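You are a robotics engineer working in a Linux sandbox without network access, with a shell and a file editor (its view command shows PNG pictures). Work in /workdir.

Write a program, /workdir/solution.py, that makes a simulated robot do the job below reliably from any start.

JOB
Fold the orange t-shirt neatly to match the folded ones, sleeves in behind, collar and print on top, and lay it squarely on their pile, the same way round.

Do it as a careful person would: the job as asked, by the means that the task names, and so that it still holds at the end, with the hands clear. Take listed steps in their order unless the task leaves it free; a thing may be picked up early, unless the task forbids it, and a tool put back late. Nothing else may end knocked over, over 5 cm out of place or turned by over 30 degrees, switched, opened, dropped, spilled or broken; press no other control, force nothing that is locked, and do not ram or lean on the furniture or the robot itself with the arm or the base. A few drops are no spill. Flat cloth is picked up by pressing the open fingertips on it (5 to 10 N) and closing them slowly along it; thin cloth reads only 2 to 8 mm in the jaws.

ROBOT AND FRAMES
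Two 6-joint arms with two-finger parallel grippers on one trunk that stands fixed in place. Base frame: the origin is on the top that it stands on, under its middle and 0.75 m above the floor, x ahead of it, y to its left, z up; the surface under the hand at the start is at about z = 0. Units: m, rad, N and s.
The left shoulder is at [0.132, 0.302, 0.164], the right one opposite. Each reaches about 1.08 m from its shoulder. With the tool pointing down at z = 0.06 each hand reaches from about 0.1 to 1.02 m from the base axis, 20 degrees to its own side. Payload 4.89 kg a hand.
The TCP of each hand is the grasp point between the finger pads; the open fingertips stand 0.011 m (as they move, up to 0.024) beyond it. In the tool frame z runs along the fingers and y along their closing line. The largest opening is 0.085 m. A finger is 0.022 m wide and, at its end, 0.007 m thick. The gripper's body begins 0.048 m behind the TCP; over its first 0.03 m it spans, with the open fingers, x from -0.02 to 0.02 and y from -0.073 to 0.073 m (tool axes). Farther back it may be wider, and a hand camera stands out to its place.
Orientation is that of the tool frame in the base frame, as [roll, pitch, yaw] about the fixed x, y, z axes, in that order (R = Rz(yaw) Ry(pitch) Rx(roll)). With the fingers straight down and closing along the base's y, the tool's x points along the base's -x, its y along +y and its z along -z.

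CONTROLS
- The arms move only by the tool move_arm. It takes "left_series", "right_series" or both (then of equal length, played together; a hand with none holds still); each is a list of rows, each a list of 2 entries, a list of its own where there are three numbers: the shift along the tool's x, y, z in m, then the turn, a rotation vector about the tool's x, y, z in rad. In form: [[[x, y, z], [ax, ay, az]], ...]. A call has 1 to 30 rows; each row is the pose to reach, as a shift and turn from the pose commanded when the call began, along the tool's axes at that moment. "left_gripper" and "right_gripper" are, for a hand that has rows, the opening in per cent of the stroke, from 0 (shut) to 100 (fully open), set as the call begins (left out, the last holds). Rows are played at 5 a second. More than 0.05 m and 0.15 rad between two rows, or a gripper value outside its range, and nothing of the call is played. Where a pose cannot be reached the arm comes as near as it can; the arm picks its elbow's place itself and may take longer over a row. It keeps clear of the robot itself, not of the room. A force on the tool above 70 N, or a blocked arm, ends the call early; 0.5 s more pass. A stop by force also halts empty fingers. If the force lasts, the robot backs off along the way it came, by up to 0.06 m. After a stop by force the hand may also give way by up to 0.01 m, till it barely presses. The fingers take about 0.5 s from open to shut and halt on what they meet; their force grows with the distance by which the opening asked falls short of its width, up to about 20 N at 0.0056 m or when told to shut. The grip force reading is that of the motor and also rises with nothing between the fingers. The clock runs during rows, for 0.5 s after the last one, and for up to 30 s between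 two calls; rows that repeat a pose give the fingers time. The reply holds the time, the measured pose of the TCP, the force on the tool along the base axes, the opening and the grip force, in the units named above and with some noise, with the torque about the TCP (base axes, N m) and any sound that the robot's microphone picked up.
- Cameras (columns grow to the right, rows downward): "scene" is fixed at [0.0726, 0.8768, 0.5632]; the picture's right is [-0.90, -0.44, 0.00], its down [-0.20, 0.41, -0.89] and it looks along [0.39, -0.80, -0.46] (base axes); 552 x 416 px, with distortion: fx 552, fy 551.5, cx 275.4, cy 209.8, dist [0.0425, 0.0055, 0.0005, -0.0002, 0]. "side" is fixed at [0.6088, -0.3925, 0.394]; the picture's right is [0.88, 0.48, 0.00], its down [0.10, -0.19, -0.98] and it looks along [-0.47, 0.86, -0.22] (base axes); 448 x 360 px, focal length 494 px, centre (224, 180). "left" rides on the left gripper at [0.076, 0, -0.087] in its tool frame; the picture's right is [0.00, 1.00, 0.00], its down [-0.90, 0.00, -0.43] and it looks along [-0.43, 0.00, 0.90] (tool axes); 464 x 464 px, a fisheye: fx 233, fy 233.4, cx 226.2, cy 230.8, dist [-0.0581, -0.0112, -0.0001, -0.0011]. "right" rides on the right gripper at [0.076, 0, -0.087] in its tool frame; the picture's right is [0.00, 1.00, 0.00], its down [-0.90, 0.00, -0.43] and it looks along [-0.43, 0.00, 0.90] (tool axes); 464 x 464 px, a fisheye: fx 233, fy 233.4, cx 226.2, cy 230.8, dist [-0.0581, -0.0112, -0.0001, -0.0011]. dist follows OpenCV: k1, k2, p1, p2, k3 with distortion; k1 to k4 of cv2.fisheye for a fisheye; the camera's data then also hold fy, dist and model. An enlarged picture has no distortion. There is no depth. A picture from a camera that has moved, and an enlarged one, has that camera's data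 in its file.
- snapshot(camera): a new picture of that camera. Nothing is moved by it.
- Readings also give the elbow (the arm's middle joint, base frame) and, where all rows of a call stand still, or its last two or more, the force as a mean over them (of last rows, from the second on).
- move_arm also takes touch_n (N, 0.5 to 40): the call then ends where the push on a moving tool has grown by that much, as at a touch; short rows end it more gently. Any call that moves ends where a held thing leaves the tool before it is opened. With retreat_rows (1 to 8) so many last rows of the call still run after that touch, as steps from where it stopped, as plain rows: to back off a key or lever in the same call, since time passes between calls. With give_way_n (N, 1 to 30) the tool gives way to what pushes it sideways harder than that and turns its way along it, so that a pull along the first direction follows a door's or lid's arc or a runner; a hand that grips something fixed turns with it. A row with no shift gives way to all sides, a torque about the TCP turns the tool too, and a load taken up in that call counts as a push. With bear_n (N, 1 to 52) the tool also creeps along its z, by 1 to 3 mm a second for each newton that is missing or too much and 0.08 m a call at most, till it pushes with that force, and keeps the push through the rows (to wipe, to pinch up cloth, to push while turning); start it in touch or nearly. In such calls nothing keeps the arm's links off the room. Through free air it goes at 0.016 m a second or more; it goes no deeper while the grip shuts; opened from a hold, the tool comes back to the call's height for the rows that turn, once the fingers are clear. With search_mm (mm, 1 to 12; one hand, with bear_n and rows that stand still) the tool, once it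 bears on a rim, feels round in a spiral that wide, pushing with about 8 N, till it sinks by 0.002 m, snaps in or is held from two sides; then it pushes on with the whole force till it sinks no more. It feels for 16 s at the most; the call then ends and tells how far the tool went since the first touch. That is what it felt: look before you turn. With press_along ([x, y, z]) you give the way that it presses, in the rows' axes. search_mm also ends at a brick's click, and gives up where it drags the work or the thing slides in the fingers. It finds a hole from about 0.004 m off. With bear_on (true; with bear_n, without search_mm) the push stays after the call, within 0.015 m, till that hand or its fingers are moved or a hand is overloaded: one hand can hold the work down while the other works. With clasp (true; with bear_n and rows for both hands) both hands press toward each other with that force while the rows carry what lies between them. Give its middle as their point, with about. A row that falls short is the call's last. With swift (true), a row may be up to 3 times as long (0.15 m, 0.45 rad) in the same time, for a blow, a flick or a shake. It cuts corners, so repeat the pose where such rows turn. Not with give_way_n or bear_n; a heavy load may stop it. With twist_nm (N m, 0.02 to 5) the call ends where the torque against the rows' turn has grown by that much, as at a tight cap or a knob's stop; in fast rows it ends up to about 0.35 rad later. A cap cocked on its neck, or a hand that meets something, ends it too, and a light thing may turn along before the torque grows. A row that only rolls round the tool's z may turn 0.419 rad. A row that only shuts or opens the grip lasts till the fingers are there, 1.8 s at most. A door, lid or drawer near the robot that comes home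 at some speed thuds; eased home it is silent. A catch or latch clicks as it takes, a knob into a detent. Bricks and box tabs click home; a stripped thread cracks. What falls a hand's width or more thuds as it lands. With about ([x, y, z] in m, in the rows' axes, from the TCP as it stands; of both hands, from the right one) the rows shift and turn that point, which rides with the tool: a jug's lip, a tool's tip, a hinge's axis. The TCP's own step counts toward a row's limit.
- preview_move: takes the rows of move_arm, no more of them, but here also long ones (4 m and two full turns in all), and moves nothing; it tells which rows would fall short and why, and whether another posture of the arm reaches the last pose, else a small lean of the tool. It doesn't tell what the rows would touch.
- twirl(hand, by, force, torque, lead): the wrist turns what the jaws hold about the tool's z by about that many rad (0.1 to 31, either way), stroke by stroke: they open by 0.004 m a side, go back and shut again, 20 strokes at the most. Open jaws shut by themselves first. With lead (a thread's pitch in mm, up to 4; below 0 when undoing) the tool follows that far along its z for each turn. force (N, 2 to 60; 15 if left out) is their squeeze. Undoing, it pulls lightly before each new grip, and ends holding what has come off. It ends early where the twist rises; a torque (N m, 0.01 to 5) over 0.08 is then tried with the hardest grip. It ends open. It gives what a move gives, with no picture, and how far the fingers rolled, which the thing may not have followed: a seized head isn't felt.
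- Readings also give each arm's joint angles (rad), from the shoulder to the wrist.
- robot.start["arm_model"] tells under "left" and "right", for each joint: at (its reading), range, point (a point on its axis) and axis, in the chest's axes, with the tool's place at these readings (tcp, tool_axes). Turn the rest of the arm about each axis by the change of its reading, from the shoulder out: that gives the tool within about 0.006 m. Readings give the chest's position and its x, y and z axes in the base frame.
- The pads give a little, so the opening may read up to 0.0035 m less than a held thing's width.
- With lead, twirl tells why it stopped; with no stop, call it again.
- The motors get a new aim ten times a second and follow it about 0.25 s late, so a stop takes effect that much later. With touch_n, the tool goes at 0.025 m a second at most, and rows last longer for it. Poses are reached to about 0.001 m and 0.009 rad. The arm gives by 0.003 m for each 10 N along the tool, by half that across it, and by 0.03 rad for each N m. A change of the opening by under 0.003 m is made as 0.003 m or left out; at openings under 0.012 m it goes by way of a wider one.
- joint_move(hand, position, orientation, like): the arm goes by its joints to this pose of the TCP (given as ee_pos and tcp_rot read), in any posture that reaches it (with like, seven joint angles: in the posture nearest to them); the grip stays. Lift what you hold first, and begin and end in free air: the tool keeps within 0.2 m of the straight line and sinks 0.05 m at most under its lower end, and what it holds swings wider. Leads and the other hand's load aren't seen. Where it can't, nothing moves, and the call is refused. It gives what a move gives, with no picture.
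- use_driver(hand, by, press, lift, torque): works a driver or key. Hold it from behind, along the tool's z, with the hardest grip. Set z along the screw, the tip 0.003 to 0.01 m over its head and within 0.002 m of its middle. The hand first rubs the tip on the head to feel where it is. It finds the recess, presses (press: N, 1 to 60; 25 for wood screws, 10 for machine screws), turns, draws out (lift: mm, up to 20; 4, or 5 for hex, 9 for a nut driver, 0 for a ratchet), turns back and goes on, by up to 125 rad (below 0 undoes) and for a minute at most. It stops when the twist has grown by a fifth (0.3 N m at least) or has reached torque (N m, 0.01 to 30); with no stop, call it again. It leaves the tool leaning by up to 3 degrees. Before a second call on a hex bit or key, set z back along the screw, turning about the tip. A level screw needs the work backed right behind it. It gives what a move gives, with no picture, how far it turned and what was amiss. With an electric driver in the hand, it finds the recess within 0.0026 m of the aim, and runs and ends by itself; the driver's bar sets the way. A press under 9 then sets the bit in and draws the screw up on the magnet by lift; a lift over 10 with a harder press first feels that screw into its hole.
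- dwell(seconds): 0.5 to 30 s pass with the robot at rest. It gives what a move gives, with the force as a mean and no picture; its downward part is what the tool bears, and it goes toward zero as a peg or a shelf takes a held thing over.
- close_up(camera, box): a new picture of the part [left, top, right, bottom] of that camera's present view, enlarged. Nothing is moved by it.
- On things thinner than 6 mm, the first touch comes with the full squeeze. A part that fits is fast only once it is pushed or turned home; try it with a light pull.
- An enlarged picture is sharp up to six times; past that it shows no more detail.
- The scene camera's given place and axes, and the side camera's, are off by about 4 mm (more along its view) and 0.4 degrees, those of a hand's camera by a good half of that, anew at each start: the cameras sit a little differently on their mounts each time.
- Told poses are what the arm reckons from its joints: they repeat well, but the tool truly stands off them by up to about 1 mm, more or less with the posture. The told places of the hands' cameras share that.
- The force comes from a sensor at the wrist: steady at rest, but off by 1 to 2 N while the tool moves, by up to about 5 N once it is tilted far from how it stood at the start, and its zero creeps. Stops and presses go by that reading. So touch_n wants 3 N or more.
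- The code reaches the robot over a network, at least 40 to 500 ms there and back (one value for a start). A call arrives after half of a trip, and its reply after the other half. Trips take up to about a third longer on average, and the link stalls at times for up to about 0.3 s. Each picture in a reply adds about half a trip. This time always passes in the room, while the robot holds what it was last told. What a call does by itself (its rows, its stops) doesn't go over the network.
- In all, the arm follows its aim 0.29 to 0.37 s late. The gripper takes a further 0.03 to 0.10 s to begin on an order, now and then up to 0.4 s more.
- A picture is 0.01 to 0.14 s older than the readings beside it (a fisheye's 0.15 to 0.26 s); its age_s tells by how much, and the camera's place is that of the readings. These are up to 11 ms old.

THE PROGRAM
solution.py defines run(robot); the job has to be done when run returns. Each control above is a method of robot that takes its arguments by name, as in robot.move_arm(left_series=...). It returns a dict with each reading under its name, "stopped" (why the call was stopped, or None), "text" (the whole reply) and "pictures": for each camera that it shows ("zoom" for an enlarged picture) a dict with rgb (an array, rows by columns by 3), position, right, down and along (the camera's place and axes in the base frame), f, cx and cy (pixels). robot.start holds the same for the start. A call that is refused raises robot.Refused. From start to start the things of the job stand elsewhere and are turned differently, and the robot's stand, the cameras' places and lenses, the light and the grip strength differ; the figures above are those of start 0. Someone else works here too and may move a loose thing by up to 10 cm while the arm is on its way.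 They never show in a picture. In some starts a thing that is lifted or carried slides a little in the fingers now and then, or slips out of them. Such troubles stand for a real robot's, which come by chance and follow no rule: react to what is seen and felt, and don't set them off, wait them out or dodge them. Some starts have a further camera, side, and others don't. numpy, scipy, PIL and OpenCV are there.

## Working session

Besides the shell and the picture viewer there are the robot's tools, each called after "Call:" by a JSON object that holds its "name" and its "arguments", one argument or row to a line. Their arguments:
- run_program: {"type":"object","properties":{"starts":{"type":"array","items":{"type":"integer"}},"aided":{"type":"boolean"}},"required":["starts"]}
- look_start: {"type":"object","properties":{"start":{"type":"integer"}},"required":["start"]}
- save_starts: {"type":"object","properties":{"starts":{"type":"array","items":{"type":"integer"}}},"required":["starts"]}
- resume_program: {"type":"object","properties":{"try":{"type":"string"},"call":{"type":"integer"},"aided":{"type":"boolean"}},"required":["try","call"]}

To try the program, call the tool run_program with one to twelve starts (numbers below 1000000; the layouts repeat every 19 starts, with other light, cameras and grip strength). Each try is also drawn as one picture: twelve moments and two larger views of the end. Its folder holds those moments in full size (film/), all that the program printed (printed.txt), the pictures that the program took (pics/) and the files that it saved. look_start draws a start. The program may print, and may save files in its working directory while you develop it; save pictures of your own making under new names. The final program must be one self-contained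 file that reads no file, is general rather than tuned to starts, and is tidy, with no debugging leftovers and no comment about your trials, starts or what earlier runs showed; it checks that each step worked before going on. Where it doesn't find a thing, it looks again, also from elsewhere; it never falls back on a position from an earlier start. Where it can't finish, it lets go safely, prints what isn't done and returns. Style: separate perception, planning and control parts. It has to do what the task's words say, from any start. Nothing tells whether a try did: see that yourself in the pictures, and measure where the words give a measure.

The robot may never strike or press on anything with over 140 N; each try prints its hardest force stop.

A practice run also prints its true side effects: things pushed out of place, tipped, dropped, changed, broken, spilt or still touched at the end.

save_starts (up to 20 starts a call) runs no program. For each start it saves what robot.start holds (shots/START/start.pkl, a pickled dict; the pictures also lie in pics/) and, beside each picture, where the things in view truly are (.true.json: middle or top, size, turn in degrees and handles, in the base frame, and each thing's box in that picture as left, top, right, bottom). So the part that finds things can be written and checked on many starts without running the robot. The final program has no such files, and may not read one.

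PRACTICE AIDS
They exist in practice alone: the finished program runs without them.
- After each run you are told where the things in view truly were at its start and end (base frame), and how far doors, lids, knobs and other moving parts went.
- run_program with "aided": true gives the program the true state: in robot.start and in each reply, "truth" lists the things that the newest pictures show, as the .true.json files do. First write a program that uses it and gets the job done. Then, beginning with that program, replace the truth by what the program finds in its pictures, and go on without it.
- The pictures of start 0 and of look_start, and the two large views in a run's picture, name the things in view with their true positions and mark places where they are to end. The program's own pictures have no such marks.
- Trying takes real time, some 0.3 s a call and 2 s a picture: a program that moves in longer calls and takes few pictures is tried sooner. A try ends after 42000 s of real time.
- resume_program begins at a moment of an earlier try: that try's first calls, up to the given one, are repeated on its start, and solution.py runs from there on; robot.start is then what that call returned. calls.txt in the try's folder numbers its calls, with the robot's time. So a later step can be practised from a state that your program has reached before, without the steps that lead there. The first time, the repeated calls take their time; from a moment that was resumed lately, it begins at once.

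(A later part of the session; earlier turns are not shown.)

```bash
cd /workdir; cat tools/big.py; cat tools/pick.py; cat tools/score.py; cat tools/fin.py; cat tools/steps.sh; cat dev/wrap.py; sed -n 300,315p src/2_planning.py
```

```text
# big.py px cols run:v,v ... : top-down crops in the pile's frame with its rectangle -> viz/a.png
exec(open('/workdir/dev/base.py').read())
w,cols=int(sys.argv[1]),int(sys.argv[2]); ims=[]; HALF=float(os.environ.get("HALF",0.16))
for a in sys.argv[3:]:
    d,sel=a.split(':'); room,_=load(d); F=_top.founds('/workdir/runs/'+d); P=room.pile
    want=[v for p in sel.split(',') for v in range(int(p.split('-')[0]),int(p.split('-')[-1])+1)] if sel else [F[-1]['v']]
    for f in F:
        if f['v'] in want:
            im=_top.top(f['png'],P.frame.origin,HALF,0.045,w,P.frame.angle); h=P.size/2*w/HALF/2
            cv2.rectangle(im,(int(w/2-h[1]),int(w/2-h[0])),(int(w/2+h[1]),int(w/2+h[0])),(255,255,0),1)
            cv2.putText(im,'%s v%d'%(d[:3]+' '+d[9:],f['v']),(3,14),0,0.5,(0,255,255),1); ims.append(im)
cv2.imwrite('/workdir/viz/a.png',montage(ims,cols,w))
# pick.py px dirs... : last flat, last narrow, packet and final picture of each run -> viz/a.png
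import sys,re,cv2,numpy as np
sys.path.insert(0,'/workdir/tools')
from top import top,founds,montage
w=int(sys.argv[1]); ims=[]
for d in sys.argv[2:]:
    L=open(d+'/log.txt').read().split('\n'); F={f['v']:f for f in founds(d)}; last=None; prev=None; pick={}
    for l in L:
        m=re.match(r'FOUND v(\d+)',l)
        if m:
            v=int(m[1])
            if last=='plan_hem_lift' : pick[0]=v
            if last=='plan_side_fold': pick[1]=v
            if last=='plan_half_fold': pick[2]=v
            if last=='plan_tow': pick[3]=v
            last=None
        if l.startswith('STEP'): last=l.split()[1]
    for k in range(4):
        f=F.get(pick.get(k))
        if f is None: ims.append(np.zeros((w,w,3),np.uint8)); continue
        im=top(f['png'],f['c'],max(0.16,f['span']/2+0.01),f['z'],w,f['ang'])
        cv2.putText(im,'%s v%d #%d'%(d.split('start')[-1],f['v'],f['call']),(3,14),0,0.5,(0,255,255),1); ims.append(im)
cv2.imwrite('/workdir/viz/a.png',montage(ims,4,w))
# score.py run dirs...: pose of the finished shirt against the pile, from the print and the outline
exec(open('/workdir/dev/base.py').read())
def white_map(f,frame,z,half=0.14,n=140):
    im=_top.top(f['png'],frame.origin,half,z,n,frame.angle).astype(np.float32); r=(im[...,2]-im[...,1])/(im[...,2]+im[...,1]+10)
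    r=r-np.percentile(r[35:115,45:95],4); r/=np.percentile(r[35:115,45:95],85); return np.clip(1-r,0,1).astype(np.float32)
def register(T,I):
    best=(-1,)
    for a in np.arange(-24,24.1,1.0):
        M=cv2.getRotationMatrix2D((69.5,69.5),a,1); R=cv2.warpAffine(I,M,(140,140),borderMode=cv2.BORDER_REPLICATE)
        s=cv2.matchTemplate(R,T[42:108,44:96],cv2.TM_CCOEFF_NORMED); _,v,_,(x,y)=cv2.minMaxLoc(s)
        if v>best[0]: best=(v,a,x-44,y-42)
    v,a,dx,dy=best; ang=-np.radians(a); return v,ang,turned((-dy*0.002,-dx*0.002),ang)
def stages(d):
    p='/workdir/runs/'+d; L=[l for l in open(p+'/log.txt').read().split('\n') if not l.startswith('  ')]; F={f['v']:f for f in _top.founds(p)}; out=[]; step=None; v=None
    for l in L:
        if l.startswith('STEP') and 'retreat' not in l: step=l.split()[1]
        m=re.match(r'FOUND v(\d+)',l)
        if m: v=int(m[1])
        if l.startswith('PACKET') and step in('plan_half_fold','plan_tow'):
            k=eval(l[7:]); out.append((step,F[v],k and Packet(Frame(np.array(k[0]),np.radians(k[1])),np.array(k[2]))))
        if l.startswith('ONPILE'): out.append(('plan_tow',F[v],None))
    return out
def score(d):
    S=stages(d); room,lane=load(d); H=[s for s in S if s[0]=='plan_half_fold' and s[2]]; W=[s for s in S if s[0]=='plan_tow']
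    if len(H)<2 or not W: return None
    (_,f0,pk),(_,fp,pile)=H[-2:]; src=W[-2] if len(W)>1 and W[-2][2] else H[-2]
    T=white_map(src[1],src[2].frame,0.028); v,a,s=register(T,white_map(W[-1][1],pile.frame,0.068))
    _,ap,sp=register(white_map(fp,pile.frame,0.042),white_map(f0,pk.frame,0.028))
    _,af,sf=register(white_map(fp,pile.frame,0.042),white_map(_top.founds('/workdir/runs/'+d)[-1],pile.frame,0.066))
    return dict(legs=len(W),size=pk.size,print=sp[1],match=v,shift=s,angle=np.degrees(a),src=src[2],pile=pile,room=room,af=np.degrees(af),sf=sf)
if __name__=='__main__':
    for d in sys.argv[1:]:
        d=d.rstrip('/').split('/')[-1]; r=score(d)
        if r: print('%s L%-2d legs %d size %s print %+.3f | match %.2f shift %s angle %+3.0f | turn %+4.0f | vs pile print %s %+3.0f'%(d[:3]+' '+d[9:].rjust(4),int(d[9:])%19,r['legs'],r['size'],r['print'],r['match'],r['shift'],r['angle'],np.degrees(wrap(r['pile'].frame.angle-r['src'].frame.angle)),r['sf'],r['af']))
        else: print(d,'-')
# fin.py run dirs: finished shirt in the frame of the true top shirt of the pile
exec(open('/workdir/dev/base.py').read())
for p in sys.argv[1:]:
    d=p.rstrip('/').split('/')[-1]; L=open('/workdir/runs/'+d+'/log.txt').read(); room,lane=load(d)
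    piles=[q for q in (np.array(eval(m)) for m in re.findall(r"PILE \{'centre': (\[.*?\])",L)) if q[2]>0.025]; top=piles[-1]; T=truths(d); t=T[-1]; F=Frame(top[:2],room.pile.frame.angle)
    f=_top.founds('/workdir/runs/'+d)[-1]; c=cloth_of(d,f,0.05,False)[0]; O=F.to_local(c.outline)
    print(d[9:],'L%-2d'%(int(d[9:])%19),'centre',F.to_local(t['c'][:2]),'hem',F.to_local(t['own'][:2,:2])[:,0],'neck',F.to_local(t['neck'][:2]),'top %.3f'%(t['top']-0.042),'outline',O.min(0),O.max(0),'meas',F.to_local(room.pile.frame.origin),'drag %.3f'%length(piles[-1]-piles[0]))
for d in "$@"; do echo "${d##*start}: $(grep -h '^STEP\|^OVER\|^ONPILE\|^TROUBLE\|MOVED\|STOP.*left the\|REFUSED\|Traceback' $d/log.txt | sed -e 's/^STEP plan_//; s/ after.*//; s/.*STOP.*left the.*/SLIP/; s/TROUBLE in plan_carry.*/NOROOM/' | tr '\n' ';' | sed 's/draw_out;corner_lift;hem_lift;side_fold;side_fold;half_fold/std/')"; done


# ---- development wrapper ----
import os as _os, sys as _sys, time as _time, pickle as _pickle, traceback as _tb, functools as _ft
_log=None; _n=[0]; _truth=[None]; _marks=[]; _imgs=[]; _job=[None]; _t=[0.0]
def _p(*a): print(*a,file=_log,flush=True)
def _r(x,n=3): return np.round(np.asarray(x,float),n).tolist()
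class _Proxy:
    def __init__(s,r): s._r=r; s.start=r.start; s.Refused=r.Refused
    def __getattr__(s,name):
        f=getattr(s._r,name)
        def g(**k):
            t=_time.time(); _n[0]+=1
            try: r=f(**k)
            except Exception as e: _p('#%d REFUSED'%_n[0],name,e); raise
            if r.get('truth') is not None: _truth[0]=r['truth']
            if 't' in r: _t[0]=r['t']
            if name=='move_arm':
                hs=[h for h in HANDS if h+'_series' in k]
                extra=[l[:260] for l in r['text'].split('\n') if not l.startswith(('t:','left_','right_','chest')) and 'joints allow' not in l and not l.startswith(('stops so far','hardest press')) and l!=r['stopped']]
                _p('  #%d t=%.1f (%.0fs) n=%d'%(_n[0],r['t'],_time.time()-t,len(k[hs[0]+'_series'])),*['%s=%s'%(a,v if isinstance(v,bool) else round(v,1)) for a,v in k.items() if 'series' not in a and a!='right_gripper' or a=='right_gripper' and len(hs)==1],
                   *['%s %s o=%.4f F=%s'%(h[0],_r(r[h+'_ee_pos']),r[h+'_opening'],r[h+'_force']) for h in hs],'STOP '+r['stopped'][:110] if r['stopped'] else '',*['NOTE '+e for e in extra if e.strip()])
            return r
        return g
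def _tr():
    for t in _truth[0] or []:
        if t['name']=='orange t-shirt': _p('TRUTH c',t['centre'],'own',t.get('own_corners'),'neck',t.get('neck'),'open',t.get('lies_open'),'top',t.get('top_z'))
        elif 'folded' in t['name']: _p('PILE',{k:v for k,v in t.items() if k in('centre','top_z','turn','neck','corners')})
def _px(p): return tuple(int(round(v)) for v in (np.asarray(p)-MAP_CORNER)/CELL)
def _save():
    if not _imgs: return
    im,c,label,k=_imgs[-1]; im=im.transpose(1,0,2)[::-1,::-1]; x,y=_px(c); R,C=MAP_CELLS-1-x,MAP_CELLS-1-y; r=160
    im=np.pad(im,((r,r),(r,r),(0,0)))[R:R+2*r,C:C+2*r].copy(); cv2.putText(im,'%s #%d'%(label,k),(3,14),0,0.5,(0,255,255),1)
    cv2.imwrite('v%02d.png'%len(_imgs),im)
def _mark(P,col,rad=1):
    if _imgs:
        for p in np.atleast_2d(P): cv2.circle(_imgs[-1][0],_px(p),rad,col,-1)
        _save()
def _wrap(owner,name,after=None,before=None):
    f=getattr(owner,name) if not isinstance(owner,dict) else owner[name]
    @_ft.wraps(f)
    def g(*a,**k):
        if before: before(*a,**k)
        t=_time.process_time()
        try: r=f(*a,**k)
        except Trouble as e: _p('TROUBLE in',name,':',e); raise
        if after: after(r,_time.process_time()-t,*a,**k)
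        return r
    if isinstance(owner,dict): owner[name]=g
    else: setattr(owner,name,g)
_G=globals(); _views={}
def _after_cloths(r,dt,view,*a,**k):
    for c in r: _views[id(c)]=view
    while len(_views)>5: _views.pop(next(iter(_views)))
def _after_find(c,dt,*a,**k):
    v=_views[id(c)]; im=v.rgb[:,:,::-1].astype(np.uint8).copy(); im[~v.seen]=im[~v.seen]//2+np.uint8([60,0,0])
    for p in c.outline[::3]: im[_px(p)[::-1]]=(0,255,0)
    _imgs.append((im,c.centre,_os.getcwd().split('start')[-1],_n[0])); _save()
    _p('FOUND v%02d #%d c=%s area=%.3f span=%.3f unseen=%.2f white=%d'%(len(_imgs),_n[0],_r(c.centre),c.area,c.span,c.unseen,len(c.white))); _tr()
    j=_job[0]
    if j.room is not None: _pickle.dump((j.table.edges,j.room.pile.frame.origin,j.room.pile.frame.angle,j.room.pile.size,np.minimum(j.room.clutter,9).astype(np.float16),j.lane.origin,j.lane.angle),open('room.pkl','wb'))
def _after_fit(r,dt,cloth,guess=None,folded=()):
    _p('FIT',folded,_r(r[0].origin),round(np.degrees(r[0].angle),1),'misfit %.3f'%r[1])
    if r[1]<0.05: _mark(r[0].to_base(shirt_outline(folded)),(255,255,0),0)
def _after_packet(r,dt,*a,**k):
    _p('PACKET',r and (_r(r.frame.origin),round(float(np.degrees(r.frame.angle)),1),_r(r.size)))
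    if r: _mark(r.corners(),(255,255,0),2)
def _after_carry(r,dt,*a):
    move,c=r; _p('STEP',getattr(move,'name','?'),'after #%d t=%.0f'%(_n[0],_t[0]))
    _p('CARRY cost %.1f gap %.3f cpu %.1f'%(c.cost,c.gap,dt),*['%s %s yaw %.0f lean %s'%(h[0],_r(p[1,:2]),np.degrees(p[1,3]),_r(p[1,4:],2)) for h,p in c.paths.items()])
    for h,p in c.paths.items(): _mark(p[1,:2],(255,0,255) if h=='left' else (255,0,0),3)
_wrap(_G,'find_cloths',_after_cloths); _wrap(Job,'find',_after_find); _wrap(_G,'fit_shirt',_after_fit); _wrap(_G,'fit_packet',_after_packet); _wrap(_G,'plan_carry',_after_carry)
_wrap(_G,'find_table',lambda r,dt,*a:_p('TABLE',['%.0f:%.3f%s'%(np.degrees(heading(n)),d,'w'*w) for n,d,w in r.edges]))
_wrap(_G,'plan_lane',lambda r,dt,*a:_p('LANE',_r(r.origin),round(np.degrees(r.angle))))
_wrap(_G,'plan_view',lambda r,dt,*a:_p('  view',r[0],_r(r[1][r[0]],2),'cpu %.1f'%dt))
_wrap(_G,'plan_transit',lambda r,dt,*a:dt>0.3 and _p('  transit cpu %.1f'%dt))
_wrap(_G,'has_moved',lambda r,dt,*a:r and _p('MOVED?'))
for _name in ('plan_draw_out','plan_corner_lift','plan_hem_lift','plan_side_fold','plan_half_fold','plan_tow','plan_smoothing','plan_tuck'):
    _wrap(_G,_name,after=(lambda nm:lambda r,*a,**k:setattr(r,'name',nm))(_name))
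_wrap(_G,'worst_overhang',lambda r,dt,c,pile:_p('OVER %.3f side %d at'%(r[0],r[2]),_r(pile.frame.to_local(r[1]))))
_wrap(_G,'by_its_collar',lambda r,dt,*a:_p('ONPILE',_r(_job[0].room.pile.frame.to_local(r.frame.origin))))
_wrap(_G,'plan_retreat',lambda *a:_p('RETREAT'))
for _name in('grasp','travel','convey'): _wrap(Arms,_name)
_init=Job.__init__
def _newinit(s,r): _init(s,r); _job[0]=s
Job.__init__=_newinit
def _restore(job,path):
    e,o,a,sz,cl,lo,la=_pickle.load(open(path,'rb')); job.table=Table(e); job.room=Room(job.table,Packet(Frame(o,a),sz),cl.astype(np.float32)); job.lane=Frame(lo,la)
_run=run
def run(robot):
    global _log
    _log=open('log.txt','w'); t=_time.time(); _p(_time.ctime())
    try: (_G.get('_resume') or _run)(_Proxy(robot))
    except Exception: _p(_tb.format_exc()); print('CRASH')
    _p('CALLS',_n[0]); print('%.0f s real, t=%.0f'%(_time.time()-t,_t[0]))
        for carry in carries_of(tracks, table, move.grip):
            turning = sum(abs(path[0, 3] - poses[hand][3]) for hand, path in carry.paths.items())
            carry.cost += move.reluctance * rank + 0.03 * turning + (np.inf if carry.gap < LEAST_GAP else 0.0)
            carries.append(carry)
        if min(carry.cost for carry in carries) < move.reluctance * (rank + 1) + 1:
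            break
    return min(carries, key=lambda carry: carry.cost)


def plan_carry(moves, poses, table):
    """The first of these moves that has ample room, or else the least cramped one, and its carry."""
    choices = []
    for move in moves:
        choices.append((move, best_carry(move, poses, table)))
        if choices[-1][1].cost < CRAMPED:
            break
```

```bash
cd /workdir; bash tools/steps.sh runs/036_*; export OMP_NUM_THREADS=1 OPENBLAS_NUM_THREADS=1; python3 tools/fin.py runs/036_*; ls runs/036_start325 runs/036_start325/pics runs/036_start325/film
```

```text
323: std;tow;ONPILE [0.008, 0.004];smoothing;OVER 0.015 side 1 at [0.019, 0.104];
325: std;tow;ONPILE [0.003, -0.012];smoothing;OVER 0.028 side 3 at [0.096, -0.117];tuck;OVER 0.015 side 3 at [0.073, -0.103];
326: std;tow;tow;ONPILE [-0.003, -0.012];smoothing;OVER 0.013 side 2 at [-0.118, 0.067];
328: std;tow;ONPILE [0.006, 0.003];smoothing;OVER 0.012 side 3 at [0.024, -0.101];
331: std;tow;tow;ONPILE [0.014, -0.009];smoothing;OVER 0.013 side 1 at [0.057, 0.1];
333: std;tow;tow;ONPILE [-0.001, -0.007];smoothing;OVER 0.017 side 1 at [-0.064, 0.104];
334: std;tow;tow;ONPILE [0.001, -0.011];smoothing;OVER 0.021 side 3 at [0.015, -0.109];tuck;OVER 0.010 side 3 at [-0.078, -0.097];
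336: std;tow;ONPILE [0.014, 0.002];smoothing;OVER 0.033 side 3 at [0.076, -0.122];tuck;TROUBLE in travel : a hand was stopped on its way;
337: std;tow;tow;ONPILE [0.001, -0.01];smoothing;OVER 0.013 side 3 at [-0.087, -0.101];
338: std;tow;tow;ONPILE [0.003, -0.013];smoothing;OVER 0.033 side 3 at [0.067, -0.121];tuck;OVER 0.014 side 3 at [0.058, -0.102];
339: std;tow;ONPILE [0.01, 0.0];smoothing;OVER 0.024 side 3 at [0.068, -0.111];tuck;OVER 0.025 side 1 at [0.062, 0.113];tuck;OVER 0.025 side 1 at [0.062, 0.113];tuck;OVER 0.025 side 1 at [0.062, 0.113];
341: std;tow;ONPILE [-0.004, -0.006];smoothing;OVER 0.023 side 3 at [0.075, -0.112];tuck;OVER 0.013 side 1 at [-0.069, 0.102];
323 L0  centre [ 0.004 -0.001] hem [0.108 0.092] neck [ 0.094 -0.007] top 0.041 outline [-0.104 -0.105] [0.119 0.101] meas [-0.005 -0.003] drag 0.000
325 L2  centre [ 0.002 -0.01 ] hem [0.09 0.08] neck [ 0.104 -0.023] top 0.045 outline [-0.114 -0.101] [0.117 0.091] meas [-0.006  0.002] drag 0.000
326 L3  centre [-0.025  0.005] hem [0.087 0.081] neck [0.059 0.003] top 0.037 outline [-0.127 -0.084] [0.101 0.101] meas [-0.01   0.005] drag 0.000
328 L5  centre [-0.002 -0.012] hem [0.095 0.089] neck [ 0.101 -0.004] top 0.033 outline [-0.106 -0.104] [0.115 0.087] meas [-0.004 -0.003] drag 0.000
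331 L8  centre [-0.008  0.001] hem [0.109 0.109] neck [0.078 0.004] top 0.038 outline [-0.109 -0.09 ] [0.121 0.101] meas [-0.005  0.001] drag 0.001
333 L10 centre [-0.005  0.01 ] hem [0.081 0.094] neck [0.098 0.007] top 0.034 outline [-0.106 -0.087] [0.109 0.107] meas [-0.006  0.003] drag 0.000
334 L11 centre [-0.002 -0.005] hem [0.085 0.097] neck [ 0.097 -0.003] top 0.043 outline [-0.106 -0.096] [0.114 0.089] meas [-0.003  0.001] drag 0.000
336 L13 centre [ 0.005 -0.02 ] hem [0.105 0.09 ] neck [ 0.1   -0.045] top 0.040 outline [-0.107 -0.12 ] [0.119 0.09 ] meas [-0.001  0.001] drag 0.000
337 L14 centre [-0.013 -0.006] hem [0.101 0.097] neck [0.075 0.007] top 0.044 outline [-0.113 -0.099] [0.11 0.09] meas [-0.007  0.002] drag 0.001
338 L15 centre [-0.005 -0.004] hem [0.086 0.079] neck [ 0.091 -0.032] top 0.042 outline [-0.123 -0.102] [0.115 0.091] meas [-0.007 -0.   ] drag 0.000
339 L16 centre [ 0.003 -0.02 ] hem [0.097 0.094] neck [ 0.103 -0.055] top 0.039 outline [-0.105 -0.113] [0.122 0.088] meas [ 0.003 -0.026] drag 0.023
341 L18 centre [-0.011  0.004] hem [0.077 0.087] neck [ 0.094 -0.006] top 0.035 outline [-0.121 -0.098] [0.107 0.106] meas [-0.006  0.004] drag 0.000
runs/036_start325:
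calls.txt
film
film.png
log.txt
pics
printed.txt
room.pkl
solution.py
v01.png
v02.png
v03.png
v04.png
v05.png
v06.png
v07.png
v08.png
v09.png
v10.png
v11.png
v12.png

runs/036_start325/film:
00_0s.png
01_14s.png
02_60s.png
03_83s.png
04_98s.png
05_115s.png
06_132s.png
07_149s.png
08_170s.png
09_206s.png
10_232s.png
11_252s.png

runs/036_start325/pics:
000_left.json
000_left.png
000_right.json
000_right.png
000_scene.json
000_scene.png
000_side.json
000_side.png
002_left.json
002_left.png
003_right.json
003_right.png
006_right.json
006_right.png
008_left.json
008_left.png
011_right.json
011_right.png
014_right.json
014_right.png
024_right.json
024_right.png
027_right.json
027_right.png
040_right.json
040_right.png
043_right.json
043_right.png
054_right.json
054_right.png
056_left.json
056_left.png
065_left.json
065_left.png
067_left.json
067_left.png
076_left.json
076_left.png
078_right.json
078_right.png
086_right.json
086_right.png
089_right.json
089_right.png
091_right.json
091_right.png
102_right.json
102_right.png
116_right.json
116_right.png
121_right.json
121_right.png
```

```bash
cd /workdir; export OMP_NUM_THREADS=1 OPENBLAS_NUM_THREADS=1; for s in 325 326 331 336 337 338 339; do echo $s; grep -n "^STEP\|^FOUND\|^PACKET\|^CARRY" runs/036_start$s/log.txt | sed -n '/half_fold/,$p' | cut -c1-150; done
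```

```text
325
96:STEP plan_half_fold after #60 t=158
97:CARRY cost 0.5 gap 0.019 cpu 0.8 r [0.29, -0.217] yaw 136 lean [-0.08, -0.09] l [0.185, -0.11] yaw -44 lean [-0.08, -0.09]
106:FOUND v08 #69 c=[0.459, 0.058] area=0.040 span=0.278 unseen=0.00 white=1207
108:PACKET ([0.458, 0.059], 46.8, [0.213, 0.183])
112:FOUND v09 #71 c=[-0.235, -0.028] area=0.038 span=0.257 unseen=0.00 white=1642
116:PACKET ([-0.236, -0.027], -26.2, [0.211, 0.177])
117:STEP plan_tow after #71 t=184
118:CARRY cost 2.9 gap 0.024 cpu 0.4 r [0.39, -0.012] yaw 137 lean [0.0, 0.0]
131:FOUND v10 #82 c=[-0.235, -0.04] area=0.040 span=0.267 unseen=0.00 white=1227
136:STEP plan_smoothing after #82 t=215
137:CARRY cost 4.3 gap 0.017 cpu 0.1 r [-0.306, 0.007] yaw -26 lean [-0.27, 0.13]
152:FOUND v11 #94 c=[-0.236, -0.04] area=0.041 span=0.269 unseen=0.00 white=1331
157:STEP plan_tuck after #94 t=240
158:CARRY cost 0.0 gap 0.077 cpu 0.1 r [-0.243, -0.187] yaw 64 lean [0.0, 0.0]
163:FOUND v12 #98 c=[-0.236, -0.036] area=0.039 span=0.263 unseen=0.00 white=1274
326
98:STEP plan_half_fold after #60 t=162
99:CARRY cost 1.3 gap 0.025 cpu 1.9 r [0.257, -0.17] yaw 136 lean [-0.01, -0.16] l [0.159, -0.058] yaw -24 lean [0.13, -0.19]
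111:FOUND v08 #72 c=[0.42, 0.104] area=0.036 span=0.263 unseen=0.00 white=1362
113:PACKET ([0.421, 0.106], 47.0, [0.21, 0.173])
117:FOUND v09 #74 c=[-0.225, -0.021] area=0.038 span=0.257 unseen=0.00 white=1358
121:PACKET ([-0.226, -0.021], -47.6, [0.211, 0.177])
122:STEP plan_tow after #74 t=194
123:CARRY cost 3.8 gap 0.029 cpu 0.4 l [0.355, 0.035] yaw -43 lean [0.0, 0.0]
138:FOUND v10 #87 c=[-0.045, -0.26] area=0.035 span=0.261 unseen=0.04 white=935
142:PACKET ([-0.042, -0.26], -11.4, [0.208, 0.166])
143:STEP plan_tow after #87 t=230
144:CARRY cost 2.4 gap 0.021 cpu 0.1 r [-0.136, -0.239] yaw 79 lean [0.02, 0.1]
156:FOUND v11 #97 c=[-0.223, -0.02] area=0.037 span=0.268 unseen=0.00 white=766
161:STEP plan_smoothing after #97 t=256
162:CARRY cost 4.7 gap 0.023 cpu 0.1 r [-0.265, 0.022] yaw 132 lean [0.34, -0.37]
175:FOUND v12 #109 c=[-0.224, -0.016] area=0.039 span=0.271 unseen=0.00 white=992
331
95:STEP plan_half_fold after #60 t=156
96:CARRY cost 0.5 gap 0.030 cpu 0.9 r [0.312, -0.223] yaw 137 lean [-0.08, -0.09] l [0.206, -0.117] yaw -43 lean [-0.08, -0.09]
106:FOUND v08 #69 c=[0.454, 0.044] area=0.036 span=0.252 unseen=0.00 white=1053
108:PACKET ([0.455, 0.046], 48.1, [0.198, 0.18])
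112:FOUND v09 #71 c=[-0.209, -0.093] area=0.036 span=0.250 unseen=0.00 white=1622
116:PACKET ([-0.21, -0.092], -42.9, [0.207, 0.174])
117:STEP plan_tow after #71 t=183
118:CARRY cost 3.6 gap 0.029 cpu 0.5 l [0.394, -0.022] yaw -42 lean [0.0, 0.0]
133:FOUND v10 #84 c=[-0.057, -0.277] area=0.034 span=0.248 unseen=0.03 white=928
137:PACKET ([-0.053, -0.277], 13.7, [0.201, 0.174])
138:STEP plan_tow after #84 t=213
139:CARRY cost 1.1 gap 0.023 cpu 0.2 r [-0.144, -0.294] yaw 104 lean [-0.05, 0.19]
148:FOUND v11 #93 c=[-0.204, -0.103] area=0.037 span=0.257 unseen=0.00 white=1068
153:STEP plan_smoothing after #93 t=232
154:CARRY cost 0.7 gap 0.033 cpu 0.1 r [-0.258, -0.048] yaw -43 lean [0.15, -0.14]
167:FOUND v12 #105 c=[-0.2, -0.102] area=0.037 span=0.262 unseen=0.00 white=949
336
100:STEP plan_half_fold after #61 t=149
101:CARRY cost 0.3 gap 0.033 cpu 0.8 r [0.325, -0.128] yaw 144 lean [-0.07, -0.1] l [0.205, -0.039] yaw -36 lean [-0.07, -0.1]
111:FOUND v08 #71 c=[0.451, 0.16] area=0.038 span=0.265 unseen=0.00 white=1520
113:PACKET ([0.451, 0.159], 54.6, [0.207, 0.183])
116:FOUND v09 #73 c=[0.135, -0.205] area=0.037 span=0.255 unseen=0.00 white=1349
120:PACKET ([0.134, -0.204], -19.1, [0.208, 0.178])
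121:STEP plan_tow after #73 t=172
122:CARRY cost 0.0 gap 0.041 cpu 0.3 l [0.396, 0.082] yaw -35 lean [0.0, 0.0]
134:FOUND v10 #83 c=[0.143, -0.215] area=0.041 span=0.262 unseen=0.00 white=1553
139:STEP plan_smoothing after #83 t=199
140:CARRY cost 0.0 gap 0.056 cpu 0.1 l [0.068, -0.181] yaw -199 lean [0.0, 0.0]
155:FOUND v11 #95 c=[0.136, -0.217] area=0.042 span=0.267 unseen=0.00 white=1133
160:STEP plan_tuck after #95 t=229
161:CARRY cost 0.2 gap 0.030 cpu 0.1 l [0.146, -0.366] yaw -109 lean [0.03, 0.09]
337
98:STEP plan_half_fold after #61 t=156
99:CARRY cost 0.5 gap 0.021 cpu 1.2 r [0.284, -0.213] yaw 134 lean [-0.02, -0.16] l [0.172, -0.109] yaw -46 lean [-0.09, -0.08]
109:FOUND v08 #71 c=[0.449, 0.051] area=0.038 span=0.262 unseen=0.00 white=1521
111:PACKET ([0.449, 0.051], 44.3, [0.208, 0.178])
115:FOUND v09 #73 c=[-0.238, -0.035] area=0.037 span=0.253 unseen=0.00 white=1700
119:PACKET ([-0.239, -0.035], -33.8, [0.209, 0.175])
120:STEP plan_tow after #73 t=183
121:CARRY cost 3.6 gap 0.038 cpu 0.5 l [0.38, -0.016] yaw -46 lean [0.0, 0.0]
131:FOUND v10 #82 c=[0.021, -0.227] area=0.037 span=0.261 unseen=0.00 white=1413
135:PACKET ([0.021, -0.228], -8.9, [0.211, 0.172])
136:STEP plan_tow after #82 t=205
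137:CARRY cost 1.2 gap 0.020 cpu 0.1 r [-0.075, -0.21] yaw 81 lean [0.02, 0.1]
148:FOUND v11 #91 c=[-0.236, -0.04] area=0.037 span=0.259 unseen=0.00 white=1181
153:STEP plan_smoothing after #91 t=226
154:CARRY cost 4.5 gap 0.018 cpu 0.1 r [-0.306, 0.01] yaw -34 lean [-0.33, 0.22]
169:FOUND v12 #103 c=[-0.24, -0.042] area=0.038 span=0.263 unseen=0.00 white=1250
338
98:STEP plan_half_fold after #61 t=155
99:CARRY cost 0.6 gap 0.025 cpu 0.8 r [0.295, -0.148] yaw 136 lean [-0.08, -0.09] l [0.19, -0.041] yaw -44 lean [-0.08, -0.09]
109:FOUND v08 #71 c=[0.453, 0.126] area=0.039 span=0.272 unseen=0.00 white=1396
111:PACKET ([0.453, 0.125], 47.1, [0.21, 0.182])
115:FOUND v09 #73 c=[-0.201, -0.051] area=0.037 span=0.254 unseen=0.00 white=1760
119:PACKET ([-0.202, -0.05], -53.8, [0.209, 0.175])
120:STEP plan_tow after #73 t=181
121:CARRY cost 3.8 gap 0.023 cpu 0.5 l [0.387, 0.054] yaw -43 lean [0.0, 0.0]
136:FOUND v10 #87 c=[-0.061, -0.272] area=0.036 span=0.258 unseen=0.05 white=1457
138:PACKET ([-0.062, -0.273], 3.5, [0.205, 0.175])
139:STEP plan_tow after #87 t=211
140:CARRY cost 2.3 gap 0.020 cpu 0.2 r [-0.156, -0.276] yaw 93 lean [-0.01, 0.1]
151:FOUND v11 #96 c=[-0.208, -0.062] area=0.039 span=0.256 unseen=0.00 white=1352
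156:STEP plan_smoothing after #96 t=233
157:CARRY cost 1.8 gap 0.020 cpu 0.1 r [-0.239, 0.0] yaw -54 lean [0.18, -0.24]
170:FOUND v12 #108 c=[-0.205, -0.059] area=0.039 span=0.260 unseen=0.00 white=1645
175:STEP plan_tuck after #108 t=258
176:CARRY cost 0.0 gap 0.090 cpu 0.1 r [-0.286, -0.191] yaw 36 lean [0.0, 0.0]
181:FOUND v13 #112 c=[-0.201, -0.056] area=0.036 span=0.258 unseen=0.00 white=1467
339
98:STEP plan_half_fold after #59 t=144
99:CARRY cost 0.5 gap 0.024 cpu 0.8 r [0.316, -0.108] yaw 141 lean [-0.08, -0.09] l [0.203, -0.01] yaw -39 lean [-0.08, -0.09]
109:FOUND v08 #69 c=[0.46, 0.18] area=0.038 span=0.265 unseen=0.00 white=1993
111:PACKET ([0.46, 0.179], 50.8, [0.208, 0.178])
114:FOUND v09 #71 c=[0.127, -0.187] area=0.037 span=0.254 unseen=0.00 white=1679
118:PACKET ([0.126, -0.187], 14.4, [0.21, 0.176])
119:STEP plan_tow after #71 t=167
120:CARRY cost 0.0 gap 0.062 cpu 0.4 l [0.399, 0.105] yaw -39 lean [0.0, 0.0]
131:FOUND v10 #81 c=[0.136, -0.193] area=0.040 span=0.267 unseen=0.00 white=1443
136:STEP plan_smoothing after #81 t=192
137:CARRY cost 0.0 gap 0.066 cpu 0.1 l [0.058, -0.205] yaw 14 lean [0.0, 0.0]
150:FOUND v11 #93 c=[0.133, -0.192] area=0.041 span=0.265 unseen=0.00 white=1366
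155:STEP plan_tuck after #93 t=216
156:CARRY cost 0.0 gap 0.063 cpu 0.1 l [0.224, -0.308] yaw -76 lean [0.0, 0.0]
163:FOUND v12 #97 c=[0.126, -0.175] area=0.040 span=0.263 unseen=0.00 white=1821
168:STEP plan_tuck after #97 t=234
169:CARRY cost 0.0 gap 0.030 cpu 0.1 l [0.151, -0.033] yaw -76 lean [0.0, 0.0]
175:FOUND v13 #101 c=[0.126, -0.175] area=0.040 span=0.263 unseen=0.00 white=1726
180:STEP plan_tuck after #101 t=246
181:CARRY cost 0.0 gap 0.030 cpu 0.1 l [0.151, -0.033] yaw -76 lean [0.0, 0.0]
186:FOUND v14 #105 c=[0.127, -0.175] area=0.040 span=0.263 unseen=0.00 white=1587
```

```bash
cd /workdir; export OMP_NUM_THREADS=1 OPENBLAS_NUM_THREADS=1; python3 tools/big.py 380 4 036_start325:8,10,11,12 036_start336:8,9,10,11 036_start339:8,10,11,12; cp viz/a.png viz/b.png;  python3 tools/big.py 380 4 036_start326:11,12 036_start331:11,12 036_start337:11,12 036_start338:11,12,13
```

```text
(no output)
```

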